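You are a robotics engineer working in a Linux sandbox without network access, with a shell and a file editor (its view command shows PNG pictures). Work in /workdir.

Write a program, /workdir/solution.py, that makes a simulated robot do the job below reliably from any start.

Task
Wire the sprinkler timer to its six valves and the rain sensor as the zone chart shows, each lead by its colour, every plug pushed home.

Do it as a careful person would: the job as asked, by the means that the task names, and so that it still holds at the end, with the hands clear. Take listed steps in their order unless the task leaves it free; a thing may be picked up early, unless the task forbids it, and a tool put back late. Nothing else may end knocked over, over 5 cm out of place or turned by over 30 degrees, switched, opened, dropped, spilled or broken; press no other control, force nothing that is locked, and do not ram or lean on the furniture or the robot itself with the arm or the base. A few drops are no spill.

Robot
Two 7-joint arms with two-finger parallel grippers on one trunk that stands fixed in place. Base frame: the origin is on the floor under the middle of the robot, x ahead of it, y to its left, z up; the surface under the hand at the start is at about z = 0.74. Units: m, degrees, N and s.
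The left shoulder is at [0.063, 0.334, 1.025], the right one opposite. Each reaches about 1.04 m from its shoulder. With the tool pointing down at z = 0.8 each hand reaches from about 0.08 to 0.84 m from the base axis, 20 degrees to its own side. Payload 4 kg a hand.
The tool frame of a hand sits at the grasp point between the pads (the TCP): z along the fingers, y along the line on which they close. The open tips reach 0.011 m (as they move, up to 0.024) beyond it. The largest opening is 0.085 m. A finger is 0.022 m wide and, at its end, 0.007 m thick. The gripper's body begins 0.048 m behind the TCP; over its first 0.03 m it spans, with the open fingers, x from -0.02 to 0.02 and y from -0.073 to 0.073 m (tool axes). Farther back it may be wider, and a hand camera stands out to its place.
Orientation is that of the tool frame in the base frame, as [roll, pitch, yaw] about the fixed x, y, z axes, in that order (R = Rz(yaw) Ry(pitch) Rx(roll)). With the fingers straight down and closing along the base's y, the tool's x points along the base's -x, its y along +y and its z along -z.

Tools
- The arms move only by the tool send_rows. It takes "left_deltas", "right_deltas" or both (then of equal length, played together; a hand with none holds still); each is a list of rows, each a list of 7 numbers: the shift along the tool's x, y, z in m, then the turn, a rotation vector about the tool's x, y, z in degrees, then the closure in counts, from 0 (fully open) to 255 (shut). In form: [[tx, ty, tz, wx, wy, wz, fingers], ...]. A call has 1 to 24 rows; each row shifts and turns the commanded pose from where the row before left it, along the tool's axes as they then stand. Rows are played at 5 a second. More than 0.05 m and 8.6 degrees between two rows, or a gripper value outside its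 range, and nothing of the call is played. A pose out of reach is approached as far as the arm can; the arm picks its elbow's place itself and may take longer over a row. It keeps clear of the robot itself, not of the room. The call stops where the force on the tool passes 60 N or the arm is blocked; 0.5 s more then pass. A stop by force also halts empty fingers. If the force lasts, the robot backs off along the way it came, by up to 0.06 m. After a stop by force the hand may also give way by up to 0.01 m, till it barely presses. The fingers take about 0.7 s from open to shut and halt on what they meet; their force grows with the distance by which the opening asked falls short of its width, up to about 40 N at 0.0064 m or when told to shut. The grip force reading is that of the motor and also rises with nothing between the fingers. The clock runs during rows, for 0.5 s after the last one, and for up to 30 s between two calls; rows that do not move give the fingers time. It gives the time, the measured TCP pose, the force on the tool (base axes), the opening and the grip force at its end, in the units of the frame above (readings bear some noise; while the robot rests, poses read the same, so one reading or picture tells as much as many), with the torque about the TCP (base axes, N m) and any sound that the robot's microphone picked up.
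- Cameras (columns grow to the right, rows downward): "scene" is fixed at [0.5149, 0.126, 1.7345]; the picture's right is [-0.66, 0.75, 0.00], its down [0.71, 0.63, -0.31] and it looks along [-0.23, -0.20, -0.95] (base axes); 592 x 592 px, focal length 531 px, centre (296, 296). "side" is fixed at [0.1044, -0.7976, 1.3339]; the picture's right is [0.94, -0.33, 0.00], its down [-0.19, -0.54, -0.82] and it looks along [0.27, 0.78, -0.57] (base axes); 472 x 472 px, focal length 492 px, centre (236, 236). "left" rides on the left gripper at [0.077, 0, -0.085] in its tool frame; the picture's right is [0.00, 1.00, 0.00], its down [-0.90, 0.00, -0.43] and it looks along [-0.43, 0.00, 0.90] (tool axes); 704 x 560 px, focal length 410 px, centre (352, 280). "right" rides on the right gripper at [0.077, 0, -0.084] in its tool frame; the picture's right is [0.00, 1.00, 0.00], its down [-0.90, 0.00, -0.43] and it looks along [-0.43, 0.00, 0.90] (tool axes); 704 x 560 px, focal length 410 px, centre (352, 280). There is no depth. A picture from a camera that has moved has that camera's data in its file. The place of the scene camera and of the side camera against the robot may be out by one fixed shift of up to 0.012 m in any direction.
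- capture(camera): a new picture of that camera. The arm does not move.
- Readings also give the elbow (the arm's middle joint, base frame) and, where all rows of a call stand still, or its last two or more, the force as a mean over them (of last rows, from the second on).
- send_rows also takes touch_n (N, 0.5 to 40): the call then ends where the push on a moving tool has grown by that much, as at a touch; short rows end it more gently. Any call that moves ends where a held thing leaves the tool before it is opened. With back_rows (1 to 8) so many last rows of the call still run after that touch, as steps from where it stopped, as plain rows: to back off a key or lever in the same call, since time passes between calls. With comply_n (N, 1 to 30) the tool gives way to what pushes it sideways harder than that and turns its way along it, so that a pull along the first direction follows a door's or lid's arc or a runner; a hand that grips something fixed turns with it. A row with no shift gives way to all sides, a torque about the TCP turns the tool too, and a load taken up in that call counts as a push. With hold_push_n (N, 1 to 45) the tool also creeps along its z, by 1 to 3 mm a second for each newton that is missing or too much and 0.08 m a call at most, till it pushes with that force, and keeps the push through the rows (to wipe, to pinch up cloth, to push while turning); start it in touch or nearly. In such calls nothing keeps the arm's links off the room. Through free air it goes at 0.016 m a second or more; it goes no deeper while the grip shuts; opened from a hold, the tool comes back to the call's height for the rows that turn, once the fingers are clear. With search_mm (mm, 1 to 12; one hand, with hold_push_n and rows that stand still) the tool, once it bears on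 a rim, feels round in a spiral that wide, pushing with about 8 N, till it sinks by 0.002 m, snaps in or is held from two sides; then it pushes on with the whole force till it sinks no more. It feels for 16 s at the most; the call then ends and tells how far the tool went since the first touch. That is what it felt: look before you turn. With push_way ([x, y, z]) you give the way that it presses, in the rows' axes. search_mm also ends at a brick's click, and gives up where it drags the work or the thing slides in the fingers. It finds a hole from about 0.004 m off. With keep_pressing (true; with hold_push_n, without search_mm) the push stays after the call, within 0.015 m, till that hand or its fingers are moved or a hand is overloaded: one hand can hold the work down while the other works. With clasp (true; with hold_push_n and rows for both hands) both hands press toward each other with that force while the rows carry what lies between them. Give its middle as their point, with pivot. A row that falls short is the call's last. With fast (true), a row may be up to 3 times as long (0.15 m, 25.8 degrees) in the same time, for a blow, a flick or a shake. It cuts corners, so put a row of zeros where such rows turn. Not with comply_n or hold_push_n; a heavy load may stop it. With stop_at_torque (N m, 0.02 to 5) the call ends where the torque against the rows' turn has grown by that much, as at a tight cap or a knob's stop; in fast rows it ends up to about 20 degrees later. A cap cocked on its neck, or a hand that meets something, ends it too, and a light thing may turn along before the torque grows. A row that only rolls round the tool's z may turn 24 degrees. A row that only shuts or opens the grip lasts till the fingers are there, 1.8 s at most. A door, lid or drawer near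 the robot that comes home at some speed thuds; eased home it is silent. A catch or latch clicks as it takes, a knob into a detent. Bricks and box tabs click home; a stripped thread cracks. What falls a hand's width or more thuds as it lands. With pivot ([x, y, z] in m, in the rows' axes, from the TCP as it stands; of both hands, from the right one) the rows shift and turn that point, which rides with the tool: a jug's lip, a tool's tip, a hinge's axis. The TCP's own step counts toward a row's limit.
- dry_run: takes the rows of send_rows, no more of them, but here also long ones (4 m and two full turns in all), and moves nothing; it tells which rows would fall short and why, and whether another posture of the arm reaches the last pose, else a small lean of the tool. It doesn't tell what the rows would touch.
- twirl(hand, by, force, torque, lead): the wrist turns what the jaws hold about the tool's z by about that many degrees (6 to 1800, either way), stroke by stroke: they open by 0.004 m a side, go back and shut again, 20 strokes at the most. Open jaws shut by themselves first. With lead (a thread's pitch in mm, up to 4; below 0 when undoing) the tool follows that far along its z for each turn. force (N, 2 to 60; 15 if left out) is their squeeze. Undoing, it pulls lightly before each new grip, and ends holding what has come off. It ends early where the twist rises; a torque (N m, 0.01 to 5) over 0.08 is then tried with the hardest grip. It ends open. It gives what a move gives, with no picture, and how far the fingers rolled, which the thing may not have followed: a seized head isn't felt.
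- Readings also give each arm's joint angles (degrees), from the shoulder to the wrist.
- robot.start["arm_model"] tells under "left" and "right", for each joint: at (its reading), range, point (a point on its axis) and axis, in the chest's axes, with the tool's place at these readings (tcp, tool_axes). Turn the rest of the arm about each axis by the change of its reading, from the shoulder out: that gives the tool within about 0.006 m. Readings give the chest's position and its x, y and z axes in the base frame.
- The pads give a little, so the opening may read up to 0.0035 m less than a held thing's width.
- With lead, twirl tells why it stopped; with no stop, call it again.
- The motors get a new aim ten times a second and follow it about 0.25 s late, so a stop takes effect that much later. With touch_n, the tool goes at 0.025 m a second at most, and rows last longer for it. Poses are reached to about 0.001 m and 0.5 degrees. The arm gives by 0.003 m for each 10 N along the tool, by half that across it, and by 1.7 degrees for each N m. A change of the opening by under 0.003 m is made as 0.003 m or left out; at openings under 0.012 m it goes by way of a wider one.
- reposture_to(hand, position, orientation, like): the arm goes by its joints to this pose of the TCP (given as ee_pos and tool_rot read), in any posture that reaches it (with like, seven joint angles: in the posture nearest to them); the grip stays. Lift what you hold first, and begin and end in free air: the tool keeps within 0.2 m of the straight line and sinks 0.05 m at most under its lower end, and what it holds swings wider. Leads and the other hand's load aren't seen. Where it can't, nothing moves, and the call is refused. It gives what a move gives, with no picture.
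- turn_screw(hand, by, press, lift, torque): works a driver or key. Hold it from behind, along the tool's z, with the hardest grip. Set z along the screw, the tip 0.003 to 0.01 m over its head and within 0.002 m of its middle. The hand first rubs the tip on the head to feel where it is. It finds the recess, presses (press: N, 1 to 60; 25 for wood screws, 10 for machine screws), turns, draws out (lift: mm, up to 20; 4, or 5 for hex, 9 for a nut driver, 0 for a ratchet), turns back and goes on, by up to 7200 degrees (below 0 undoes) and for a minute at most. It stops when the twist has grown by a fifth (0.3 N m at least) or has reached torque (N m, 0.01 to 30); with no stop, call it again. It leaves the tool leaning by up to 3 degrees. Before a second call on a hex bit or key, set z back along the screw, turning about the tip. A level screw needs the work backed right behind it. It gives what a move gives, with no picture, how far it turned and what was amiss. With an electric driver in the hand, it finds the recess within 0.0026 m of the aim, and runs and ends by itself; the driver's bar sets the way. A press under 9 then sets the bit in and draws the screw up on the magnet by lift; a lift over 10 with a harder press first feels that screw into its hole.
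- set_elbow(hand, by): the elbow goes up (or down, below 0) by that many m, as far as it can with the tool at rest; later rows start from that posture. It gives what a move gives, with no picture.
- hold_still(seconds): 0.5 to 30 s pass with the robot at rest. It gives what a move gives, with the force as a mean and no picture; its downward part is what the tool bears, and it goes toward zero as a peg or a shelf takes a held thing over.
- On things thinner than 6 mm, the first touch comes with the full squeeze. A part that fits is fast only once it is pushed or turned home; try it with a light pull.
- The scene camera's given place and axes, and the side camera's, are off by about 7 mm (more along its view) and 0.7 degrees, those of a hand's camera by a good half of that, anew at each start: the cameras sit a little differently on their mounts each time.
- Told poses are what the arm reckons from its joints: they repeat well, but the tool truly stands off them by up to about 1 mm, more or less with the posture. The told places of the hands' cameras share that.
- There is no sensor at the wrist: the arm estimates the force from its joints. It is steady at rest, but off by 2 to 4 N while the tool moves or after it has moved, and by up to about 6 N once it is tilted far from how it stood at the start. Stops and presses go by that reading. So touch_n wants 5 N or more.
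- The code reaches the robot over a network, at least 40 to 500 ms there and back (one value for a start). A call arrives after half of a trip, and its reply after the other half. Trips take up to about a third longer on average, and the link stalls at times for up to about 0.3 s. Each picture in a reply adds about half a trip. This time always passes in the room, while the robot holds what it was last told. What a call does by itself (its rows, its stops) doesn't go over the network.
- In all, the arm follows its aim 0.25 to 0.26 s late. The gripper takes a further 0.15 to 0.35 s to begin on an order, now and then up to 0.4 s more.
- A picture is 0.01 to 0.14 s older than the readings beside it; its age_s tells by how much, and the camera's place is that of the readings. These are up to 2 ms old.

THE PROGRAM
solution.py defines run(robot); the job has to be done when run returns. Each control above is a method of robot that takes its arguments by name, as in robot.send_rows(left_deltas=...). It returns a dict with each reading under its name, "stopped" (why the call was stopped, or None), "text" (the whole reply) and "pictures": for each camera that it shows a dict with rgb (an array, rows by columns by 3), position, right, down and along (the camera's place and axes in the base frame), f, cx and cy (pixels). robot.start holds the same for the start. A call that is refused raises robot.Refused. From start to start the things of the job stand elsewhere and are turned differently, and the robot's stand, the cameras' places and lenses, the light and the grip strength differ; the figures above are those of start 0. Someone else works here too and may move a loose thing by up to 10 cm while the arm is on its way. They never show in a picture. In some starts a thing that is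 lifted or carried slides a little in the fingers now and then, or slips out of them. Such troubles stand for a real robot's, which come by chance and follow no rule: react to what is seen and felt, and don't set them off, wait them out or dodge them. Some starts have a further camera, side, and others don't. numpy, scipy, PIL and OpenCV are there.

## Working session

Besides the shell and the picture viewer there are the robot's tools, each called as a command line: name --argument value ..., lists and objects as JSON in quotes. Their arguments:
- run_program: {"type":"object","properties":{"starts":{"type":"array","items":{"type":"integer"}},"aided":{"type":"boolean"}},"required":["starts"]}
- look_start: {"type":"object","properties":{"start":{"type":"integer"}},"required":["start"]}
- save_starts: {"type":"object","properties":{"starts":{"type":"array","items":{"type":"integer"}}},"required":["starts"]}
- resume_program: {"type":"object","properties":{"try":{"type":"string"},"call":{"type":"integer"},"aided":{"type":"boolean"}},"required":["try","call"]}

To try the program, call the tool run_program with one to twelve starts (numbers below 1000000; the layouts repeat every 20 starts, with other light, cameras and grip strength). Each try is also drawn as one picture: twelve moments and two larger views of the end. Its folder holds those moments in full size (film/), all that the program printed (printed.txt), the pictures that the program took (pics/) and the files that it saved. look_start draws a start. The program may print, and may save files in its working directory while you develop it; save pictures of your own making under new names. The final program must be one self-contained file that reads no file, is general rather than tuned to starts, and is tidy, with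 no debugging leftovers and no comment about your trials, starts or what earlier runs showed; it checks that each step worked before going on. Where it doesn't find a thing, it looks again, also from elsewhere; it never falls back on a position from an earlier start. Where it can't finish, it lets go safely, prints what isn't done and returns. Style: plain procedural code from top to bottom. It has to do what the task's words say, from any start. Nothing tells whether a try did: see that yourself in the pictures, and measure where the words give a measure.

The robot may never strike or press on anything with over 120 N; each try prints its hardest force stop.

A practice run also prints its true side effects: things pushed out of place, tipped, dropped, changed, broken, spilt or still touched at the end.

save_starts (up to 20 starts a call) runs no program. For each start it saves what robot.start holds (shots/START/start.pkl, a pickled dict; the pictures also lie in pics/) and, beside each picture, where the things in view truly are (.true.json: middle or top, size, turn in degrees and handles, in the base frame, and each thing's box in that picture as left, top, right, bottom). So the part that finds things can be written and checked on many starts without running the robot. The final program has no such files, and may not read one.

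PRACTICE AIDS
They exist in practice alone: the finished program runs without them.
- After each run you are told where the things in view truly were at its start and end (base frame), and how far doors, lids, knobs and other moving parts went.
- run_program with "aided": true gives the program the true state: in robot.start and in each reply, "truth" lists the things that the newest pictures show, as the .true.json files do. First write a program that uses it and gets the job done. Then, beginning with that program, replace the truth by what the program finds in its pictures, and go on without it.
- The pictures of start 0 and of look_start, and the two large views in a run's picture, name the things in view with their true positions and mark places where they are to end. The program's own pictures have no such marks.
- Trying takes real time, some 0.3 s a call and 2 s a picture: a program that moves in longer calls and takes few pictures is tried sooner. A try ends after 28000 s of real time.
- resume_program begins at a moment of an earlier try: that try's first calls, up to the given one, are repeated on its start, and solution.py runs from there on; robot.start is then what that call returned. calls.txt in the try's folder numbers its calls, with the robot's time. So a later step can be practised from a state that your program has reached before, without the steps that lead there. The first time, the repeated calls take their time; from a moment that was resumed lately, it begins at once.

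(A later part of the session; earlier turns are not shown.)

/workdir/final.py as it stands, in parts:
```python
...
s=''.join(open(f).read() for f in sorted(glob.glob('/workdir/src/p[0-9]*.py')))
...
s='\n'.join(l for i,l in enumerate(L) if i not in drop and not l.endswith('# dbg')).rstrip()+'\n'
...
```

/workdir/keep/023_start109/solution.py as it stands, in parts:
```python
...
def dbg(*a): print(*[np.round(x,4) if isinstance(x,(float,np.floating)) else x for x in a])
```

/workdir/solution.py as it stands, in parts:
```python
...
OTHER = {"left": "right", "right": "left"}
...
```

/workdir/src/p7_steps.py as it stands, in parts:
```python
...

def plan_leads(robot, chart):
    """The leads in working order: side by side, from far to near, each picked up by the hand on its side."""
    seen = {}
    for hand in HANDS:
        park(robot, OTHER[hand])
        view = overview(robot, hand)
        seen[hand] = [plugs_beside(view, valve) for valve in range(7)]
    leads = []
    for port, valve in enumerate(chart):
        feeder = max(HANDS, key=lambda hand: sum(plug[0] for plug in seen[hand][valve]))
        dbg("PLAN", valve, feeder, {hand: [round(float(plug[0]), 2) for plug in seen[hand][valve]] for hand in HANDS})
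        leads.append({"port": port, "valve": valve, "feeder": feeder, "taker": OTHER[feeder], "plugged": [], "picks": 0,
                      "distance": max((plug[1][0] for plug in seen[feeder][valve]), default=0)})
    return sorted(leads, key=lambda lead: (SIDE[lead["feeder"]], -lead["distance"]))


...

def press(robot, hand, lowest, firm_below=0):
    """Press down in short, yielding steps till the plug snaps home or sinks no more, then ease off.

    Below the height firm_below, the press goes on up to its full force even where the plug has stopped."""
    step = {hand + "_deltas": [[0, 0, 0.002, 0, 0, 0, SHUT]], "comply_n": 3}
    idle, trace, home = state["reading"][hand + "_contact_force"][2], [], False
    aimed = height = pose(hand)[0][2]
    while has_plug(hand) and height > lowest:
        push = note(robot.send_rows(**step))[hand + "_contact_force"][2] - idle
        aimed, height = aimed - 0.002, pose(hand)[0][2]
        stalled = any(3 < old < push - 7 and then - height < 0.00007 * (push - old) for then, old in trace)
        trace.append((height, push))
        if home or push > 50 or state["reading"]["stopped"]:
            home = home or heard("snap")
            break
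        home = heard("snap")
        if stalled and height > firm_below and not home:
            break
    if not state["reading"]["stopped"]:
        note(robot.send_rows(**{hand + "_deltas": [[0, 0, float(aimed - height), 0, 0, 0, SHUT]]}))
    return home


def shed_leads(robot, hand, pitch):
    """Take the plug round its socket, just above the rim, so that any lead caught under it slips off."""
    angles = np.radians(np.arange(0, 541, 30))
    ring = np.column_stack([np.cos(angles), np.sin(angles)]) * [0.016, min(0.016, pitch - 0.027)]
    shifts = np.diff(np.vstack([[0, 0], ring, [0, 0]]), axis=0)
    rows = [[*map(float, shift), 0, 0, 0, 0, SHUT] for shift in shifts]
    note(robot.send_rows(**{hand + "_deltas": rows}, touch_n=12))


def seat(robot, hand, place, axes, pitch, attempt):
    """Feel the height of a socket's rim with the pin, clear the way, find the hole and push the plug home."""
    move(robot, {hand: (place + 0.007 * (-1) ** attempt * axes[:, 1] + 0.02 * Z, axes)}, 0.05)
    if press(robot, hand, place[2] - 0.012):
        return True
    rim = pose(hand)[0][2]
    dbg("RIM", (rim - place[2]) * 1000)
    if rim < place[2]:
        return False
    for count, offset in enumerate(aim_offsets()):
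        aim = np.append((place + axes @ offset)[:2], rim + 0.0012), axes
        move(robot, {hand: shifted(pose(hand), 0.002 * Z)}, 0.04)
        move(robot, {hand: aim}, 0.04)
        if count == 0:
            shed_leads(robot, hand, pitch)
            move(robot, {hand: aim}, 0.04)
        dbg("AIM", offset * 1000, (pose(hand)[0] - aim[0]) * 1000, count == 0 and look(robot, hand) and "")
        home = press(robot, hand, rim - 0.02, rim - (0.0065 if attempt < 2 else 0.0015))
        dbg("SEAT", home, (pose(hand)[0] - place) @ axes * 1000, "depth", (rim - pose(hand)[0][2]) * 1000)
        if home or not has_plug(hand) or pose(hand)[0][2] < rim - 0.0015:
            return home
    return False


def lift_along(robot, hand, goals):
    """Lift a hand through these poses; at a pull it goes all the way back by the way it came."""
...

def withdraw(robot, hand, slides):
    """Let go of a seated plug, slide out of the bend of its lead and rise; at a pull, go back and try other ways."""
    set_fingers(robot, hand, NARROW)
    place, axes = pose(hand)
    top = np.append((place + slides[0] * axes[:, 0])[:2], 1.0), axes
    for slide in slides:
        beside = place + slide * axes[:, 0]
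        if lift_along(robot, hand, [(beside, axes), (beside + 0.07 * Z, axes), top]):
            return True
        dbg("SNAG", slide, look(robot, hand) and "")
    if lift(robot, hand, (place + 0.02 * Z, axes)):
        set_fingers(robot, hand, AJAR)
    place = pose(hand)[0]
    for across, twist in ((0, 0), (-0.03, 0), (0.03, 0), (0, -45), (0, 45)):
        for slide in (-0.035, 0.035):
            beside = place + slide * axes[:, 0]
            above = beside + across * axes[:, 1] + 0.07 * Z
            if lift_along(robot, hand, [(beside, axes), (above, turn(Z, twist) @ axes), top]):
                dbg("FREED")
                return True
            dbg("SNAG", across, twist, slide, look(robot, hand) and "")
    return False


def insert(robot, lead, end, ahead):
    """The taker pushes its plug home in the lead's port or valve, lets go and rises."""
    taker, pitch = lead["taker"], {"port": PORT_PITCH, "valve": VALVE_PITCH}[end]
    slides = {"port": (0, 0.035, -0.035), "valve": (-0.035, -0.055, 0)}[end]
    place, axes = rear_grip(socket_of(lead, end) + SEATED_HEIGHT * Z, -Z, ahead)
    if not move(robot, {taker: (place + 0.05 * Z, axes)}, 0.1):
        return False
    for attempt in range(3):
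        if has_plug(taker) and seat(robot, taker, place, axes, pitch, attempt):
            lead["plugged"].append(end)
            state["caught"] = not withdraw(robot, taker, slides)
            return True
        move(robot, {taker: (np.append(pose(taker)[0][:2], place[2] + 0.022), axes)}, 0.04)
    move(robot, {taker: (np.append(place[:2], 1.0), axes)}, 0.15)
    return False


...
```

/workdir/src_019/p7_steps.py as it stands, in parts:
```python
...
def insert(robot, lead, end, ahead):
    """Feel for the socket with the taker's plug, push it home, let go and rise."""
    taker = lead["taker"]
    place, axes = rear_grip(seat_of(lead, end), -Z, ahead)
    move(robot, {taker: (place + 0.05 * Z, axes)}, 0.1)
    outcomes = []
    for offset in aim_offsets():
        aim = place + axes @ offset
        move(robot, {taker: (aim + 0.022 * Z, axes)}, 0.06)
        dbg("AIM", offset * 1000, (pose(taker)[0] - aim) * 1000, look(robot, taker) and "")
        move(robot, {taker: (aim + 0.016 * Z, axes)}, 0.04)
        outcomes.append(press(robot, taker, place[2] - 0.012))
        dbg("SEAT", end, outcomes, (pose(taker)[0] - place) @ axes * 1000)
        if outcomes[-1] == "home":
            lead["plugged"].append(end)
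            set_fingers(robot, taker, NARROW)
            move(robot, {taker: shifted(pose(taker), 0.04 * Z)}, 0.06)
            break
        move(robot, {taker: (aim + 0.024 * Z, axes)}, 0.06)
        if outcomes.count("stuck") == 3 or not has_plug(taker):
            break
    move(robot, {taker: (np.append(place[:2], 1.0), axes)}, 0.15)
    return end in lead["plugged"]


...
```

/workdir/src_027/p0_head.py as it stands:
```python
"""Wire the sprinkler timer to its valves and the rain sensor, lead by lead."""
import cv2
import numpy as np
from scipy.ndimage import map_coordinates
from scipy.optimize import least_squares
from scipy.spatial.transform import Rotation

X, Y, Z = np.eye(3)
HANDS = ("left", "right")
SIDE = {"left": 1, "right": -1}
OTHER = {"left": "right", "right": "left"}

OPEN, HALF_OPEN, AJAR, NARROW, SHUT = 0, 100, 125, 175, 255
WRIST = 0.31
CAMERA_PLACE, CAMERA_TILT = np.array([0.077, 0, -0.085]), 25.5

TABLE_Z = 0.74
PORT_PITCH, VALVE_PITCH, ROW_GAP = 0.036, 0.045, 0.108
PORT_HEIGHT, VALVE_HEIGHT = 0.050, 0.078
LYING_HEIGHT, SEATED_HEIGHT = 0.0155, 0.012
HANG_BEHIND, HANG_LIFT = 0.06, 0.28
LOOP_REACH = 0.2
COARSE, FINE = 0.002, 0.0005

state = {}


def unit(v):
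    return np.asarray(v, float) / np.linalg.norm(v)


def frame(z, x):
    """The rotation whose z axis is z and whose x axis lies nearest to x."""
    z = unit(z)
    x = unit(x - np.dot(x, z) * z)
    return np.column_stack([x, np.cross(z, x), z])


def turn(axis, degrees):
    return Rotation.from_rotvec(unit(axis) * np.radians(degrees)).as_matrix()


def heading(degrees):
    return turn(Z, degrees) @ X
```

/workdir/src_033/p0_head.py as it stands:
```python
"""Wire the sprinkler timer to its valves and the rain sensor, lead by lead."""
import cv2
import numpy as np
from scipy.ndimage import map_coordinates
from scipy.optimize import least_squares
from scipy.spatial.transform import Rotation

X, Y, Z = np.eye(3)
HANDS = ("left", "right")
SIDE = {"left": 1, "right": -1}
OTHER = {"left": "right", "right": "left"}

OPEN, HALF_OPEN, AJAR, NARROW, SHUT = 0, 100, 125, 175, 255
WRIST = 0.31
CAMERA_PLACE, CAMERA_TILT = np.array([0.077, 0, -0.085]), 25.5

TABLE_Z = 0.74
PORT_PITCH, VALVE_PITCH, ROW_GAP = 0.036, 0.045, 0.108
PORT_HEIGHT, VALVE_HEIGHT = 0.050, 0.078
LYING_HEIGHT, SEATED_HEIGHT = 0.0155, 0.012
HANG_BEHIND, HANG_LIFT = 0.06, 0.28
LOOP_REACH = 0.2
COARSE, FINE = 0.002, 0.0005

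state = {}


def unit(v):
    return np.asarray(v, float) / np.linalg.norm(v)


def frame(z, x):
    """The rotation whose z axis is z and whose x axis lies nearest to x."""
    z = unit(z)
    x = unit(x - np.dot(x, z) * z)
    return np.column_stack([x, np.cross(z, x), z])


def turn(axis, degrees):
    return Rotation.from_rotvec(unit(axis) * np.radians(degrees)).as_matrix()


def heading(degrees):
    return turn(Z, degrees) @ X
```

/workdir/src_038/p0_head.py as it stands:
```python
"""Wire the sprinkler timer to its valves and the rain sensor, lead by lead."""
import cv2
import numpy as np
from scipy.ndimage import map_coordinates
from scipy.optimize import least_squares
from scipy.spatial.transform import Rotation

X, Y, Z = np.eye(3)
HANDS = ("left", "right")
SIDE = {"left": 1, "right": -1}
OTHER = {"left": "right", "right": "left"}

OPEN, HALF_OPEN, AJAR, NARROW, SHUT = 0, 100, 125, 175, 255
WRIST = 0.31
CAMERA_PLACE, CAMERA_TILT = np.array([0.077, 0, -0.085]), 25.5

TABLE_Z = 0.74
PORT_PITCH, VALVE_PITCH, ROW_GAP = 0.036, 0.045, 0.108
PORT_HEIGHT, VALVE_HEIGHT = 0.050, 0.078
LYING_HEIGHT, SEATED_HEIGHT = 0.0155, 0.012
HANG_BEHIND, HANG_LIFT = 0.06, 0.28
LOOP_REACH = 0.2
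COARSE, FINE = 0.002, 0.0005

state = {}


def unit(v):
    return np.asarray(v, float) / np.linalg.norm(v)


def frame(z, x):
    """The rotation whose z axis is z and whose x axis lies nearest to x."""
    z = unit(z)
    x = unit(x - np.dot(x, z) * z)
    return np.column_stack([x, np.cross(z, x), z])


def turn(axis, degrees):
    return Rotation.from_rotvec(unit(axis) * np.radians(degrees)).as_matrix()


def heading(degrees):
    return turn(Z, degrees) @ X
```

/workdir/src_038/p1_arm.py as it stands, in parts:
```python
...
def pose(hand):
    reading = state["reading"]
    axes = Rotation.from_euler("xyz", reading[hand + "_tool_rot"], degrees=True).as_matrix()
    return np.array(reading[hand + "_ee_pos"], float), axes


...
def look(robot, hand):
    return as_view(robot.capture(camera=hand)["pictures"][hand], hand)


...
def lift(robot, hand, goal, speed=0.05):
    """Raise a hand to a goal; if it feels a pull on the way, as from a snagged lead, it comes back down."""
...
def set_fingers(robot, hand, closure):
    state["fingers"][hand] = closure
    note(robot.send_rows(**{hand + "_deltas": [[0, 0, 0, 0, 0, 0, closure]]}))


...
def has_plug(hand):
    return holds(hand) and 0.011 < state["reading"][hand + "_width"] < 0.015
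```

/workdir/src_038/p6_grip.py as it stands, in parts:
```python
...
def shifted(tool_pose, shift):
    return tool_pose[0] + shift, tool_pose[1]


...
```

```bash
cd /workdir; cat tmp/h4.py; ls runs | tail -40; ls tmp/*.pkl; sed -n 1,60p src/t_full.py; cat src/dbg.py
```

```text
import re,glob,numpy as np,pickle
T=[]
for f in sorted(glob.glob('/workdir/runs/0[123]*/printed.txt')):
    run=f.split('/')[-2]
    if int(run[:3])<17: continue
    cur=None; col=step=None
    for l in open(f):
        if l.startswith('==== LEAD'): col=l.split()[2]
        if l.startswith('-- '): step=l.split()[1]
        if l.startswith('AIM'): cur=[]; continue
        m=re.match(r'  #\d+ \S+ send \w \[(.*?)\] \[.*?\] F \[(.*?)\]',l)
        if m and cur is not None:
            cur.append((float(m[1].split(',')[2]),float(m[2].split(',')[2]),'snap' in l))
        if l.startswith('SEAT') and cur and 'depth' in l:
            d=float(l.split('depth')[1]); rim=cur[-1][0]+d/1000
            T.append(dict(run=run,col=col,step=step,home='True' in l,d=d,tr=[(round((rim-z)*1000,1),F,s) for z,F,s in cur])); cur=None
pickle.dump(T,open('/workdir/tmp/T.pkl','wb'))
H=[t for t in T if t['home']]
print(len(T),len(H)); print(np.percentile([t['d'] for t in H],[0,1,5,25,50,75,95,100]))
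print('rest force',np.percentile([t['tr'][-1][1] for t in H],[0,1,5,50,95,99,100]))
print('snap force',np.percentile([[x[1] for x in t['tr'] if x[2]][0] for t in H],[0,1,5,50,95,99,100]))
print('max force',np.percentile([max(x[1] for x in t['tr']) for t in H],[0,1,5,50,95,99,100]))
fmt=lambda t:f"{t['run']} {t['col']} {t['step']} {t['home']} "+' '.join(f"{d}/{F:.0f}{'*' if s else ''}" for d,F,s in t['tr'])
print('--- shallow homes')
for t in sorted(H,key=lambda t:t['d'])[:12]: print(fmt(t))
print('--- deep non-homes')
for t in T:
    if not t['home'] and t['d']>3: print(fmt(t))
print('--- hardest')
for t in sorted(H,key=lambda t:-max(x[1] for x in t['tr']))[:10]: print(fmt(t))
print('--- typical')
for t in H[::40]: print(fmt(t))
031_start0
031_start10
031_start12
031_start16
031_start2
031_start7
032_start0
032_start10
032_start12
032_start16
032_start2
032_start7
033_start201
033_start202
033_start203
033_start204
033_start212
033_start217
033_start218
033_start219
033_start227
033_start229
033_start236
033_start240
034_start236
035_start236
036_start236
037_start236
038_start300
038_start301
038_start302
038_start303
038_start305
038_start307
038_start309
038_start311
038_start313
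038_start316
038_start318
038_start319
tmp/T.pkl
tmp/cache_021_start106.pkl
tmp/cache_023_start109.pkl
tmp/cache_023_start110.pkl
tmp/cache_023_start111.pkl
tmp/cache_023_start112.pkl
tmp/cache_023_start113.pkl
tmp/cache_023_start114.pkl
tmp/cache_023_start115.pkl
tmp/cache_023_start116.pkl
tmp/cache_023_start117.pkl
tmp/cache_023_start118.pkl
tmp/cache_023_start119.pkl
tmp/cache_023_start120.pkl
tmp/cache_024_start121.pkl
tmp/cache_024_start122.pkl
tmp/cache_024_start123.pkl
tmp/cache_024_start124.pkl
tmp/cache_024_start129.pkl
tmp/cache_024_start131.pkl
tmp/cache_024_start132.pkl
tmp/cache_024_start133.pkl
tmp/cache_024_start136.pkl
tmp/cache_024_start137.pkl
tmp/cache_024_start138.pkl
tmp/cache_024_start139.pkl
tmp/cache_027_start200.pkl
tmp/cache_027_start205.pkl
tmp/cache_027_start206.pkl
tmp/cache_027_start207.pkl
tmp/cache_027_start208.pkl
tmp/cache_027_start209.pkl
tmp/cache_027_start210.pkl
tmp/cache_027_start211.pkl
tmp/cache_027_start213.pkl
tmp/cache_027_start214.pkl
tmp/cache_027_start215.pkl
tmp/cache_027_start216.pkl
tmp/cache_033_start201.pkl
tmp/cache_033_start202.pkl
tmp/cache_033_start203.pkl
tmp/cache_033_start204.pkl
tmp/cache_033_start212.pkl
tmp/cache_033_start217.pkl
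tmp/cache_033_start218.pkl
tmp/cache_033_start219.pkl
tmp/cache_033_start227.pkl
tmp/cache_033_start229.pkl
tmp/cache_033_start236.pkl
tmp/cache_033_start240.pkl
tmp/cache_038_start300.pkl
tmp/cache_038_start301.pkl
tmp/cache_038_start302.pkl
tmp/cache_038_start303.pkl
tmp/cache_038_start305.pkl
tmp/cache_038_start307.pkl
tmp/cache_038_start309.pkl
tmp/cache_038_start311.pkl
tmp/cache_038_start313.pkl
tmp/cache_038_start316.pkl
tmp/cache_038_start318.pkl
tmp/cache_038_start319.pkl
tmp/cal_012_11.pkl
tmp/dangle.pkl
tmp/lay.pkl
tmp/layouts.pkl
tmp/st_101.pkl
tmp/st_102.pkl
tmp/st_103.pkl
tmp/st_104.pkl
def front_grip(centre, pin, approach, depth=0.0185):
    return centre + 0.014 * pin - depth * approach, frame(approach, pin)


def rear_grip(centre, pin, ahead):
    return centre - 0.021 * pin, frame(pin, ahead)


def shifted(tool_pose, shift):
    return tool_pose[0] + shift, tool_pose[1]


def arm_line(hand, place, axes):
    angles = posture(hand, place, axes)
    if angles is None or angles[3] > 135:
        return None
    corners = [*arm_chain(hand, angles)[2][[0, 1, 3, 5]], place - 0.2 * axes[:, 2]]
    return np.concatenate([np.linspace(a, b, 8) for a, b in zip(corners, corners[1:])])


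def clearance(poses):
    lines = [arm_line(hand, *poses[hand]) for hand in HANDS]
    if any(line is None for line in lines):
        return 0
    return np.linalg.norm(lines[0][:, None] - lines[1], axis=2).min()


def plan_meeting(A, wish):
    s = SIDE[A]; B = OTHER[A]
    for share in np.linspace(0, 1, 11):
        for psi in range(-10, 51, 5):
            f, n = heading(s * psi), heading(s * (psi - 90))
            a = np.sin(np.radians(55)) * f - np.cos(np.radians(55)) * Z
            H = (1 - share) * (wish + 0.06 * f) + share * np.array([0.48, 0.22 * s, 0]); H[2] = 0.895
            c = H - 0.06 * f
            high = rear_grip(H + 0.28 * Z, a, f)
            room = min(clearance({A: front_grip(H, a, n), B: rear_grip(H, a, f)}),
                       clearance({A: front_grip(c + 0.1 * Z, -Z, n, 0), B: high}),
                       clearance({A: front_grip(c + 0.09 * Z, -Z, n, 0.11), B: high}))
            if room > 0.21:
                print('MEET', share, psi, H, room)
                return H, a, n, f
    print('NO MEETING')


def park(robot, hand):
    place, axes = pose(hand)
    if place[2] < 1.03:
        move(robot, {hand: (np.array([place[0], place[1], 1.05]), axes)})
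    return swing(robot, hand, np.array([0.42, 0.36 * SIDE[hand], 1.08]), frame(-Z, X))


def survey(robot):
    park(robot,'right')
    v=look_at(robot,'left',np.array([0.43,-0.04,0.80]),0.42,180,25)
    b=find_board(v); print('BOARD',b)
    c=np.array([b[0],b[1],0.80])
    chart=look_at(robot,'left',c+0.26*X+0.05*Z,0.42,180,50)
    vs=[v]+[look_at(robot,'left',c,0.31,az,25) for az in (-90,0,90)]
    park(robot,'left')

np.set_printoptions(precision=4, suppress=True, linewidth=200)
class Spy:
    def __init__(self, robot):
        self.robot, self.start, self.Refused, self.n = robot, robot.start, robot.Refused, 0
    def __getattr__(self, name):
        def call(**kw):
            try:
                r = getattr(self.robot, name)(**kw)
            except self.Refused as e:
                print('   REFUSED', name, str(e)[:60]); raise
            self.n += 1
            if name == 'capture':
                print(f'  #{self.n} capture', kw['camera'])
                if 'truth' in r and state.get('colour'):
                    ts = [t for t in r['truth'] if t['name'] == state['colour'] + ' plug']
                    rel = [(h[0], np.round((t['centre'] - pose(h)[0]) @ pose(h)[1] * 1000).tolist()) for t in ts for h in HANDS if state['fingers'][h] == SHUT and np.linalg.norm(t['centre'] - pose(h)[0]) < 0.05]
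                    print('        T', [(t['centre'], t.get('tilt')) for t in ts], 'INHAND', rel)
                return r
            hs = [kw['hand']] if 'hand' in kw else [h for h in HANDS if h + '_deltas' in kw]
            ex = [l[:140] for l in r['text'].split('\n') if not l.startswith(('left_', 'right_', 'chest', 'time_s')) and 'joints allow' not in l]
            for h in hs:
                print(f'  #{self.n} {r["time_s"]} {name[:4]} {h[0]}', r[h + '_ee_pos'], [round(v) for v in r[h + '_tool_rot']], 'F', r[h + '_contact_force'], 'w', r[h + '_width'], 'q', [round(v) for v in r[h + '_joint angles']], ex or '')
            return r
        return call

COL=['red','green','yellow','blue','orange','purple','white']
def dbg(*a): print(*[np.round(x,4) if isinstance(x,(float,np.floating)) else x for x in a])
```

```bash
cd /workdir; python tmp/h4.py | cut -c1-220
```

```text
743 630
[ 7.3    8.329  9.     9.2    9.4    9.5   10.    14.   ]
rest force [-3.6   -2.142 -1.     1.1    3.7    4.742  9.   ]
snap force [ 6.9    7.658  8.5   13.85  19.555 23.136 41.2  ]
max force [ 8.1    9.829 11.3   16.9   23.5   25.855 44.9  ]
--- shallow homes
023_start109 white plug_valve True 0.7/0 1.7/4 3.3/7 3.8/8 4.5/13 5.6/16 7.2/16 7.2/21 8.4/24* 9.1/28 7.3/5
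030_start8 purple plug_port True -0.5/4 0.2/6 1.1/7 1.4/10 2.3/12 2.8/14 3.5/18 4.0/19 7.4/16* 7.9/20 7.9/2
023_start116 purple plug_port True -0.2/3 0.9/6 1.8/7 2.6/8 3.1/11 3.7/14 4.2/16 8.1/14* 8.1/17 8.1/1
021_start107 red plug_port True 0.0/4 1.0/5 1.6/8 2.5/11 2.9/13 3.6/15 3.9/18 4.4/21 4.6/23 5.2/26 5.6/30 8.3/27* 8.3/31 8.3/6
030_start0 purple plug_port True -0.3/1 0.6/3 1.6/5 2.8/7 3.3/10 3.7/11 4.2/14 8.0/11* 8.2/13 8.3/1
030_start0 blue plug_port True -0.6/4 0.3/5 2.4/6 3.2/8 4.0/10 4.8/14 6.6/13 8.3/13* 8.3/17 8.3/3
030_start6 blue plug_port True 0.3/3 1.5/4 2.4/6 3.3/8 4.0/11 5.7/11 7.7/11* 8.3/14 8.3/-0
024_start133 purple plug_port True 0.9/0 1.7/2 2.7/3 3.1/5 3.5/7 4.3/9 4.7/11 5.2/14 6.5/14 8.3/15* 8.4/18 8.4/-1
030_start1 purple plug_port True 0.4/2 1.1/3 2.0/5 3.2/7 3.6/10 3.7/12 4.5/14 4.7/16 8.0/17* 8.5/20 8.5/2
030_start2 blue plug_port True -0.2/0 1.2/3 2.3/5 2.9/8 4.0/11 4.8/14 7.2/14 8.5/14* 8.5/19 8.5/2
021_start105 purple plug_port True -0.5/2 0.0/4 1.0/6 1.6/7 1.7/9 2.8/11 3.2/14 3.5/16 3.8/18 4.4/20 8.6/18* 8.7/19 8.6/1
032_start12 orange plug_port True 0.7/-0 1.8/2 2.9/5 3.8/8 4.4/11 4.9/13 6.9/14 8.6/15* 8.7/18 8.7/2
--- deep non-homes
021_start106 blue plug_valve False 0.8/1 2.2/2 3.0/4 4.4/8 5.1/9 5.8/11 6.5/14 7.8/15 7.8/20 7.8/24 6.2/4
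023_start116 yellow plug_valve False 0.2/-1 1.5/1 2.0/6 2.6/8 3.1/12 4.0/12 4.2/15 4.4/19 4.9/22 5.4/25 5.7/28 6.9/29 7.0/33 7.1/36 7.2/40 7.2/0
024_start131 yellow plug_valve False 0.0/-1 1.5/1 2.6/3 3.4/4 4.1/7 5.0/8 5.7/11 7.2/11 7.2/15 7.2/19 5.6/2
024_start131 yellow plug_valve False 0.5/0 1.8/1 3.1/4 3.8/6 4.7/8 5.4/10 6.4/12 6.9/15 8.1/16 8.3/20 8.5/23 8.5/4
026_start11 blue plug_valve False 0.7/1 0.7/4 0.7/8 6.0/2 6.0/6 6.0/9 6.0/12 6.0/16 6.0/0
026_start11 blue plug_valve False 1.2/1 3.0/1 3.2/4 3.5/6 6.7/5 6.8/8 7.5/9 8.2/10 11.6/8 11.2/2
026_start6 purple plug_port False 0.4/2 1.2/4 1.6/7 2.1/8 2.6/11 2.7/15 2.8/18 3.2/21 3.2/0
026_start6 purple plug_port False 0.4/-0 1.3/2 1.9/4 2.1/8 2.2/10 2.3/14 2.5/17 2.9/20 3.3/21 3.5/25 4.7/28 5.5/29 6.5/31 7.7/32 8.7/34 9.8/36 11.5/36 13.1/36 14.4/38 14.9/42 15.4/44 18.1/44 18.1/46 18.1/49 18.3/52 18.3/
026_start6 purple plug_port False 0.0/1 1.1/2 1.6/5 1.9/8 2.0/11 2.1/14 2.2/18 2.3/20 3.0/23 3.1/26 3.1/30 3.1/33 3.1/37 3.2/40 3.3/43 4.4/45 5.2/48 5.5/51 5.5/1
028_start2 blue plug_valve False 0.4/2 1.2/4 2.6/7 3.1/10 3.2/15 3.6/19 3.6/1
--- hardest
025_start4 green plug_port True 0.1/3 1.0/6 2.3/10 2.6/11 2.7/15 2.7/20 2.7/24 2.7/28 3.3/31 3.3/34 4.0/38 4.0/43 4.6/45 13.9/29* 13.9/32 13.9/1
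028_start2 blue plug_valve True 0.3/0 1.0/3 2.2/5 2.7/10 3.1/14 3.4/18 4.1/22 4.6/26 5.3/30 5.6/33 7.6/33 7.7/39 8.0/43 10.3/41* 11.0/44 11.1/1
026_start4 red plug_port True 0.5/1 1.4/4 2.0/5 3.0/8 3.8/9 4.0/13 4.3/16 4.9/19 5.2/21 5.2/25 5.6/27 8.0/26 8.1/30 8.1/33 8.1/37 8.1/40 8.1/44 14.0/38* 14.0/41 14.0/1
021_start107 red plug_port True 0.0/4 1.0/5 1.6/8 2.5/11 2.9/13 3.6/15 3.9/18 4.4/21 4.6/23 5.2/26 5.6/30 8.3/27* 8.3/31 8.3/6
021_start105 yellow plug_valve True -0.3/3 1.2/6 2.3/8 2.6/11 3.7/13 4.0/17 4.5/21 4.9/23 5.5/27 7.0/26 8.8/28* 8.9/30 8.9/4
023_start109 white plug_valve True 0.7/0 1.7/4 3.3/7 3.8/8 4.5/13 5.6/16 7.2/16 7.2/21 8.4/24* 9.1/28 7.3/5
030_start12 blue plug_valve True -0.2/-0 0.8/2 1.5/5 2.6/8 3.1/10 3.8/13 4.3/17 4.6/20 5.1/22 5.4/25 8.8/24* 8.8/26 8.8/1
023_start117 yellow plug_port True -0.3/-1 1.1/2 1.8/6 2.5/8 3.8/10 4.0/13 4.4/15 4.9/20 5.3/22 9.5/20* 9.6/26 9.6/3
028_start7 purple plug_valve True 0.7/1 1.8/3 2.5/6 3.3/9 4.4/11 4.8/13 5.4/17 5.9/20 8.2/20 9.9/22* 9.9/26 9.9/1
023_start116 yellow plug_valve True 0.8/0 1.3/3 2.0/7 2.6/8 3.2/9 3.4/12 4.0/16 4.5/19 4.9/22 5.2/25 8.5/21* 9.1/25 9.1/-2
--- typical
020_start101 None None True 0.4/0 0.8/3 2.0/5 2.9/7 3.6/9 4.5/12 5.0/14 5.4/16 8.7/15* 9.4/17 9.4/9
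021_start107 red plug_valve True 0.4/3 1.2/6 2.0/7 2.7/9 3.8/12 4.4/13 5.1/15 6.6/15 9.4/15* 9.4/18 9.4/3
023_start110 red plug_valve True 0.6/2 1.2/3 2.6/5 3.5/8 4.0/10 4.6/12 5.3/15 7.3/16 9.0/16* 9.5/19 9.5/5
023_start113 white plug_valve True 0.4/-0 1.6/4 2.8/6 3.5/9 4.7/10 6.5/12 8.3/11* 9.2/14 9.2/1
023_start116 blue plug_valve True 0.7/2 1.6/1 2.3/6 3.5/8 3.8/10 4.3/13 5.1/14 7.7/12 9.3/13* 9.3/15 9.3/0
023_start119 blue plug_valve True 0.9/1 1.7/3 2.7/6 3.3/9 4.0/12 5.0/16 5.5/19 8.0/17 9.7/18* 9.8/23 9.8/1
024_start122 orange plug_valve True 0.6/1 1.6/3 2.4/5 3.3/6 3.7/8 4.5/11 5.1/12 7.3/13 8.4/13* 9.3/15 9.3/1
024_start129 green plug_valve True 0.4/0 2.2/2 3.3/5 4.2/7 5.0/10 7.0/10 9.0/10* 9.4/13 9.4/2
024_start133 purple plug_valve True 0.6/0 0.9/3 1.4/4 2.0/6 2.5/9 3.7/11 3.9/12 4.4/15 5.1/18 9.3/15* 9.3/17 9.3/3
024_start137 yellow plug_valve True 0.2/1 1.2/2 2.5/5 3.0/8 4.2/10 4.7/13 5.3/15 8.4/12* 9.6/14 9.6/-0
025_start14 white plug_port True 0.2/0 1.3/2 1.9/5 2.6/8 3.7/10 4.1/13 4.6/17 4.9/19 5.4/22 9.6/18* 9.6/22 9.6/1
026_start4 purple plug_port True 0.0/2 1.1/4 2.4/6 3.6/8 4.2/10 5.4/12 7.2/12 9.0/14* 9.1/17 9.1/4
028_start6 blue plug_valve True -0.1/-0 1.8/2 2.6/4 3.9/6 4.9/9 7.4/9 9.2/9* 9.6/11 9.6/2
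030_start12 red plug_port True 0.6/1 1.1/3 2.3/3 2.8/7 4.2/9 4.5/11 4.9/15 5.4/16 9.2/14* 9.2/18 9.2/2
030_start8 blue plug_port True 0.5/-1 1.3/1 2.5/3 3.0/4 4.1/6 5.0/9 5.5/11 7.4/12 9.0/12* 9.3/16 9.3/0
032_start0 green plug_valve True 0.5/1 1.7/2 2.3/3 3.8/6 4.5/9 5.1/11 5.6/14 8.1/14* 9.3/15 9.3/2
```

```bash
cd /workdir; python - <<'E'
p='src/p7_steps.py'; s=open(p).read()
def rep(a,b):
    global s
    assert s.count(a)==1,(s.count(a),a); s=s.replace(a,b)
rep('''def plan_leads(robot, chart):
    """The leads in working order: side by side, from far to near, each picked up by the hand on its side."""
''','''def precedence(lead):
    """Side by side, straight leads first; a slanting lead bows over the middle valves, so it comes after theirs."""
    slant = (lead["port"] - 3) * PORT_PITCH - (lead["valve"] - 3) * VALVE_PITCH
    return SIDE[lead["feeder"]], abs(slant) > PORT_PITCH, abs(lead["valve"] - 3)


def plan_leads(robot, chart):
    """The leads in working order, each picked up by the hand on its side."""
''')
rep('''"plugged": [], "picks": 0,
                      "distance": max((plug[1][0] for plug in seen[feeder][valve]), default=0)})
    return sorted(leads, key=lambda lead: (SIDE[lead["feeder"]], -lead["distance"]))
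''','''"plugged": [], "picks": 0})
    return sorted(leads, key=precedence)
''')
rep('''def press(robot, hand, lowest, firm_below=0):
    """Press down in short, yielding steps till the plug snaps home or sinks no more, then ease off.

    Below the height firm_below, the press goes on up to its full force even where the plug has stopped."""
''','''def press(robot, hand, lowest, free_below=0, firm_below=0):
    """Press down in short, yielding steps till the plug snaps home or sinks no more, then ease off.

    Below the height free_below a plug runs home freely, so a short step there means a lead under it.
    Below the height firm_below, the press goes on up to its full force even where the plug has stopped."""
''')
rep('''        aimed, height = aimed - 0.002, pose(hand)[0][2]
        stalled = any(3 < old < push - 7 and then - height < 0.00007 * (push - old) for then, old in trace)
''','''        aimed, before, height = aimed - 0.002, height, pose(hand)[0][2]
        pinched = before < free_below and before - height < 0.0006
        stalled = any(3 < old < push - 7 and then - height < 0.00007 * (push - old) for then, old in trace)
''')
rep('''        if stalled and height > firm_below and not home:''','''        if (pinched or stalled) and height > firm_below and not home:''')
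rep('''def shed_leads(robot, hand, pitch):
    """Take the plug round its socket, just above the rim, so that any lead caught under it slips off."""
    angles = np.radians(np.arange(0, 541, 30))
    ring = np.column_stack([np.cos(angles), np.sin(angles)]) * [0.016, min(0.016, pitch - 0.027)]
''','''def shed_leads(robot, hand, end, attempt):
    """Take the plug round its socket, just above the rim, so that any lead caught under it slips off."""
    angles = np.radians(np.arange(0, 541, 30)) * (-1) ** attempt + np.pi * (attempt // 2)
    radii = {"port": (0.016, 0.009), "valve": (0.016 + 0.006 * attempt, 0.016)}[end]
    ring = np.column_stack([np.cos(angles), np.sin(angles)]) * radii
''')
rep('''def seat(robot, hand, place, axes, pitch, attempt):''','''def seat(robot, hand, place, axes, end, attempt):''')
rep('''shed_leads(robot, hand, pitch)
''','''shed_leads(robot, hand, end, attempt)
''')
rep('''        home = press(robot, hand, rim - 0.02, rim - (0.0065 if attempt < 2 else 0.0015))
''','''        home = press(robot, hand, rim - 0.02, rim - 0.0062, rim - 0.0015 if attempt == SEAT_ATTEMPTS - 1 else 0)
''')
rep('''        if home or not has_plug(hand) or pose(hand)[0][2] < rim - 0.0015:
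''','''        if home and pose(hand)[0][2] > rim - 0.0075:
            print(f"Not done: a plug has latched in its {end} but stands short of home.")
        if home or not has_plug(hand) or pose(hand)[0][2] < rim - 0.0015:
''')
rep('''def withdraw(robot, hand, slides):
    """Let go of a seated plug, slide out of the bend of its lead and rise; at a pull, go back and try other ways."""
    set_fingers(robot, hand, NARROW)
    place, axes = pose(hand)
    top = np.append((place + slides[0] * axes[:, 0])[:2], 1.0), axes
    for slide in slides:
        beside = place + slide * axes[:, 0]
        if lift_along(robot, hand, [(beside, axes), (beside + 0.07 * Z, axes), top]):
            return True
''','''def withdraw(robot, hand, end):
    """Let go of a seated plug and rise; at a pull, go back and slide out of the lead's bend by other ways."""
    set_fingers(robot, hand, NARROW)
    place, axes = pose(hand)
    top = np.append(place[:2], 1.0), axes
    if lift(robot, hand, top):
        return True
    dbg("SNAG", 0, look(robot, hand) and "")
    for slide in {"port": (0.035, -0.035), "valve": (-0.035, 0.035)}[end]:
        if lift_along(robot, hand, [shifted(goal, slide * axes[:, 0]) for goal in ((place, axes), top)]):
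            return True
''')
rep('''    taker, pitch = lead["taker"], {"port": PORT_PITCH, "valve": VALVE_PITCH}[end]
    slides = {"port": (0, 0.035, -0.035), "valve": (-0.035, -0.055, 0)}[end]
''','''    taker = lead["taker"]
''')
rep('''    for attempt in range(3):
        if has_plug(taker) and seat(robot, taker, place, axes, pitch, attempt):''','''    for attempt in range(SEAT_ATTEMPTS):
        if has_plug(taker) and seat(robot, taker, place, axes, end, attempt):''')
rep('''withdraw(robot, taker, slides)''','''withdraw(robot, taker, end)''')
open(p,'w').write(s)
p='src/p0_head.py'; s=open(p).read()
rep('''LOOP_REACH = 0.2
''','''LOOP_REACH = 0.2
SEAT_ATTEMPTS = 4
''')
open(p,'w').write(s)
E
python final.py tmp/tidy.py; diff src_038/p7_steps.py src/p7_steps.py | head -150
```

```text
long 749 121
1153 lines
63a64,69
> def precedence(lead):
>     """Side by side, straight leads first; a slanting lead bows over the middle valves, so it comes after theirs."""
>     slant = (lead["port"] - 3) * PORT_PITCH - (lead["valve"] - 3) * VALVE_PITCH
>     return SIDE[lead["feeder"]], abs(slant) > PORT_PITCH, abs(lead["valve"] - 3)
> 
> 
65c71
<     """The leads in working order: side by side, from far to near, each picked up by the hand on its side."""
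---
>     """The leads in working order, each picked up by the hand on its side."""
75,77c81,82
<         leads.append({"port": port, "valve": valve, "feeder": feeder, "taker": OTHER[feeder], "plugged": [], "picks": 0,
<                       "distance": max((plug[1][0] for plug in seen[feeder][valve]), default=0)})
<     return sorted(leads, key=lambda lead: (SIDE[lead["feeder"]], -lead["distance"]))
---
>         leads.append({"port": port, "valve": valve, "feeder": feeder, "taker": OTHER[feeder], "plugged": [], "picks": 0})
>     return sorted(leads, key=precedence)
93c98
< def press(robot, hand, lowest, firm_below=0):
---
> def press(robot, hand, lowest, free_below=0, firm_below=0):
95a101
>     Below the height free_below a plug runs home freely, so a short step there means a lead under it.
102c108,109
<         aimed, height = aimed - 0.002, pose(hand)[0][2]
---
>         aimed, before, height = aimed - 0.002, height, pose(hand)[0][2]
>         pinched = before < free_below and before - height < 0.0006
109c116
<         if stalled and height > firm_below and not home:
---
>         if (pinched or stalled) and height > firm_below and not home:
116c123
< def shed_leads(robot, hand, pitch):
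---
> def shed_leads(robot, hand, end, attempt):
118,119c125,127
<     angles = np.radians(np.arange(0, 541, 30))
<     ring = np.column_stack([np.cos(angles), np.sin(angles)]) * [0.016, min(0.016, pitch - 0.027)]
---
>     angles = np.radians(np.arange(0, 541, 30)) * (-1) ** attempt + np.pi * (attempt // 2)
>     radii = {"port": (0.016, 0.009), "valve": (0.016 + 0.006 * attempt, 0.016)}[end]
>     ring = np.column_stack([np.cos(angles), np.sin(angles)]) * radii
125c133
< def seat(robot, hand, place, axes, pitch, attempt):
---
> def seat(robot, hand, place, axes, end, attempt):
139c147
<             shed_leads(robot, hand, pitch)
---
>             shed_leads(robot, hand, end, attempt)
142c150
<         home = press(robot, hand, rim - 0.02, rim - (0.0065 if attempt < 2 else 0.0015))
---
>         home = press(robot, hand, rim - 0.02, rim - 0.0062, rim - 0.0015 if attempt == SEAT_ATTEMPTS - 1 else 0)
143a152,153
>         if home and pose(hand)[0][2] > rim - 0.0075:
>             print(f"Not done: a plug has latched in its {end} but stands short of home.")
158,159c168,169
< def withdraw(robot, hand, slides):
<     """Let go of a seated plug, slide out of the bend of its lead and rise; at a pull, go back and try other ways."""
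---
> def withdraw(robot, hand, end):
>     """Let go of a seated plug and rise; at a pull, go back and slide out of the lead's bend by other ways."""
162,165c172,177
<     top = np.append((place + slides[0] * axes[:, 0])[:2], 1.0), axes
<     for slide in slides:
<         beside = place + slide * axes[:, 0]
<         if lift_along(robot, hand, [(beside, axes), (beside + 0.07 * Z, axes), top]):
---
>     top = np.append(place[:2], 1.0), axes
>     if lift(robot, hand, top):
>         return True
>     dbg("SNAG", 0, look(robot, hand) and "")
>     for slide in {"port": (0.035, -0.035), "valve": (-0.035, 0.035)}[end]:
>         if lift_along(robot, hand, [shifted(goal, slide * axes[:, 0]) for goal in ((place, axes), top)]):
184,185c196
<     taker, pitch = lead["taker"], {"port": PORT_PITCH, "valve": VALVE_PITCH}[end]
<     slides = {"port": (0, 0.035, -0.035), "valve": (-0.035, -0.055, 0)}[end]
---
>     taker = lead["taker"]
189,190c200,201
<     for attempt in range(3):
<         if has_plug(taker) and seat(robot, taker, place, axes, pitch, attempt):
---
>     for attempt in range(SEAT_ATTEMPTS):
>         if has_plug(taker) and seat(robot, taker, place, axes, end, attempt):
192c203
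<             state["caught"] = not withdraw(robot, taker, slides)
---
>             state["caught"] = not withdraw(robot, taker, end)
```

```bash
cd /workdir; python - <<'E'
p='src/p7_steps.py'; s=open(p).read()
a='''        leads.append({"port": port, "valve": valve, "feeder": feeder, "taker": OTHER[feeder], "plugged": [], "picks": 0})
'''
assert a in s
s=s.replace(a,'''        leads.append(dict(port=port, valve=valve, feeder=feeder, taker=OTHER[feeder], plugged=[], picks=0))
''')
open(p,'w').write(s)
E
python final.py; python -m py_compile solution.py; sed -n '/^def precedence/,/^def hanging_poses/p' solution.py
python - <<'E'
import sys; sys.path.insert(0,'/workdir')
import solution as S, numpy as np
COL=['red','green','yellow','blue','orange','purple','white']
side={'green':'right','orange':'right','purple':'right'}
L=[dict(port=p,valve=v,feeder=side.get(COL[v],'left')) for p,v in enumerate([1,4,0,5,2,3,6])]
print([COL[l['valve']] for l in sorted(L,key=S.precedence)])
class R:
    def send_rows(self,**k):
        r=np.array(k['left_deltas']); print(len(r),np.linalg.norm(r[:,:3],axis=1).max().round(4),r[:,:2].sum(0).round(6),np.cumsum(r[:,:2],0)[:3].round(3).tolist()); return {}
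for e in('port','valve'):
    for a in range(4): S.shed_leads(R(),'left',e,a)
E
grep -h "PLAN" runs/033_start2*/printed.txt | awk '{print $2,$3}' | sort | uniq -c
```

```text
1153 lines
def precedence(lead):
    """Side by side, straight leads first; a slanting lead bows over the middle valves, so it comes after theirs."""
    slant = (lead["port"] - 3) * PORT_PITCH - (lead["valve"] - 3) * VALVE_PITCH
    return SIDE[lead["feeder"]], abs(slant) > PORT_PITCH, abs(lead["valve"] - 3)


def plan_leads(robot, chart):
    """The leads in working order, each picked up by the hand on its side."""
    seen = {}
    for hand in HANDS:
        park(robot, OTHER[hand])
        view = overview(robot, hand)
        seen[hand] = [plugs_beside(view, valve) for valve in range(7)]
    leads = []
    for port, valve in enumerate(chart):
        feeder = max(HANDS, key=lambda hand: sum(plug[0] for plug in seen[hand][valve]))
        leads.append(dict(port=port, valve=valve, feeder=feeder, taker=OTHER[feeder], plugged=[], picks=0))
    return sorted(leads, key=precedence)


# ---------------------------------------------------------------- pushing a plug home

def socket_of(lead, end):
    """The mouth of the lead's port or valve socket."""
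    return socket_points(state["board"][lead["taker"]])[lead["port"] if end == "port" else 7 + lead["valve"]]


def aim_offsets():
    """Offsets in tool axes that cover the ground round a socket, likeliest first."""
    lattice = [0.003 * np.array([i + j / 2, 0.8 * j, 0]) for i in range(-4, 5) for j in range(-2, 3)]
    return sorted(lattice, key=lambda offset: np.hypot(offset[0], 1.3 * offset[1]))[:21]


def press(robot, hand, lowest, free_below=0, firm_below=0):
    """Press down in short, yielding steps till the plug snaps home or sinks no more, then ease off.

    Below the height free_below a plug runs home freely, so a short step there means a lead under it.
    Below the height firm_below, the press goes on up to its full force even where the plug has stopped."""
    step = {hand + "_deltas": [[0, 0, 0.002, 0, 0, 0, SHUT]], "comply_n": 3}
    idle, trace, home = state["reading"][hand + "_contact_force"][2], [], False
    aimed = height = pose(hand)[0][2]
    while has_plug(hand) and height > lowest:
        push = note(robot.send_rows(**step))[hand + "_contact_force"][2] - idle
        aimed, before, height = aimed - 0.002, height, pose(hand)[0][2]
        pinched = before < free_below and before - height < 0.0006
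        stalled = any(3 < old < push - 7 and then - height < 0.00007 * (push - old) for then, old in trace)
        trace.append((height, push))
        if home or push > 50 or state["reading"]["stopped"]:
            home = home or heard("snap")
            break
        home = heard("snap")
        if (pinched or stalled) and height > firm_below and not home:
            break
    if not state["reading"]["stopped"]:
        note(robot.send_rows(**{hand + "_deltas": [[0, 0, float(aimed - height), 0, 0, 0, SHUT]]}))
    return home


def shed_leads(robot, hand, end, attempt):
    """Take the plug round its socket, just above the rim, so that any lead caught under it slips off."""
    angles = np.radians(np.arange(0, 541, 30)) * (-1) ** attempt + np.pi * (attempt // 2)
    radii = {"port": (0.016, 0.009), "valve": (0.016 + 0.006 * attempt, 0.016)}[end]
    ring = np.column_stack([np.cos(angles), np.sin(angles)]) * radii
    shifts = np.diff(np.vstack([[0, 0], ring, [0, 0]]), axis=0)
    rows = [[*map(float, shift), 0, 0, 0, 0, SHUT] for shift in shifts]
    note(robot.send_rows(**{hand + "_deltas": rows}, touch_n=12))


def seat(robot, hand, place, axes, end, attempt):
    """Feel the height of a socket's rim with the pin, clear the way, find the hole and push the plug home."""
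    move(robot, {hand: (place + 0.007 * (-1) ** attempt * axes[:, 1] + 0.02 * Z, axes)}, 0.05)
    if press(robot, hand, place[2] - 0.012):
        return True
    rim = pose(hand)[0][2]
    if rim < place[2]:
        return False
    for count, offset in enumerate(aim_offsets()):
        aim = np.append((place + axes @ offset)[:2], rim + 0.0012), axes
        move(robot, {hand: shifted(pose(hand), 0.002 * Z)}, 0.04)
        move(robot, {hand: aim}, 0.04)
        if count == 0:
            shed_leads(robot, hand, end, attempt)
            move(robot, {hand: aim}, 0.04)
        home = press(robot, hand, rim - 0.02, rim - 0.0062, rim - 0.0015 if attempt == SEAT_ATTEMPTS - 1 else 0)
        if home and pose(hand)[0][2] > rim - 0.0075:
            print(f"Not done: a plug has latched in its {end} but stands short of home.")
        if home or not has_plug(hand) or pose(hand)[0][2] < rim - 0.0015:
            return home
    return False


def lift_along(robot, hand, goals):
    """Lift a hand through these poses; at a pull it goes all the way back by the way it came."""
    start = pose(hand)
    if not goals or lift(robot, hand, goals[0]) and lift_along(robot, hand, goals[1:]):
        return True
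    move(robot, {hand: start}, 0.05)
    return False


def withdraw(robot, hand, end):
    """Let go of a seated plug and rise; at a pull, go back and slide out of the lead's bend by other ways."""
    set_fingers(robot, hand, NARROW)
    place, axes = pose(hand)
    top = np.append(place[:2], 1.0), axes
    if lift(robot, hand, top):
        return True
    for slide in {"port": (0.035, -0.035), "valve": (-0.035, 0.035)}[end]:
        if lift_along(robot, hand, [shifted(goal, slide * axes[:, 0]) for goal in ((place, axes), top)]):
            return True
    if lift(robot, hand, (place + 0.02 * Z, axes)):
        set_fingers(robot, hand, AJAR)
    place = pose(hand)[0]
    for across, twist in ((0, 0), (-0.03, 0), (0.03, 0), (0, -45), (0, 45)):
        for slide in (-0.035, 0.035):
            beside = place + slide * axes[:, 0]
            above = beside + across * axes[:, 1] + 0.07 * Z
            if lift_along(robot, hand, [(beside, axes), (above, turn(Z, twist) @ axes), top]):
                return True
    return False


def insert(robot, lead, end, ahead):
    """The taker pushes its plug home in the lead's port or valve, lets go and rises."""
    taker = lead["taker"]
    place, axes = rear_grip(socket_of(lead, end) + SEATED_HEIGHT * Z, -Z, ahead)
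    if not move(robot, {taker: (place + 0.05 * Z, axes)}, 0.1):
        return False
    for attempt in range(SEAT_ATTEMPTS):
        if has_plug(taker) and seat(robot, taker, place, axes, end, attempt):
            lead["plugged"].append(end)
            state["caught"] = not withdraw(robot, taker, end)
            return True
        move(robot, {taker: (np.append(pose(taker)[0][:2], place[2] + 0.022), axes)}, 0.04)
    move(robot, {taker: (np.append(place[:2], 1.0), axes)}, 0.15)
    return False


# ---------------------------------------------------------------- the steps for one lead

def hanging_poses(lead):
['green', 'orange', 'purple', 'white', 'blue', 'yellow', 'red']
20 0.016 [0. 0.] [[0.016, 0.0], [0.014, 0.004], [0.008, 0.008]]
20 0.016 [ 0. -0.] [[0.016, 0.0], [0.014, -0.004], [0.008, -0.008]]
20 0.016 [0. 0.] [[-0.016, 0.0], [-0.014, -0.004], [-0.008, -0.008]]
20 0.016 [0. 0.] [[-0.016, 0.0], [-0.014, 0.004], [-0.008, 0.008]]
20 0.016 [ 0. -0.] [[0.016, 0.0], [0.014, 0.008], [0.008, 0.014]]
20 0.022 [0. 0.] [[0.022, 0.0], [0.019, -0.008], [0.011, -0.014]]
20 0.028 [ 0. -0.] [[-0.028, 0.0], [-0.024, -0.008], [-0.014, -0.014]]
20 0.034 [ 0. -0.] [[-0.034, 0.0], [-0.029, 0.008], [-0.017, 0.014]]
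```

```bash
cd /workdir; cp -r src src_039; cp solution.py keep/final_039.py
```

```text
(no output)
```

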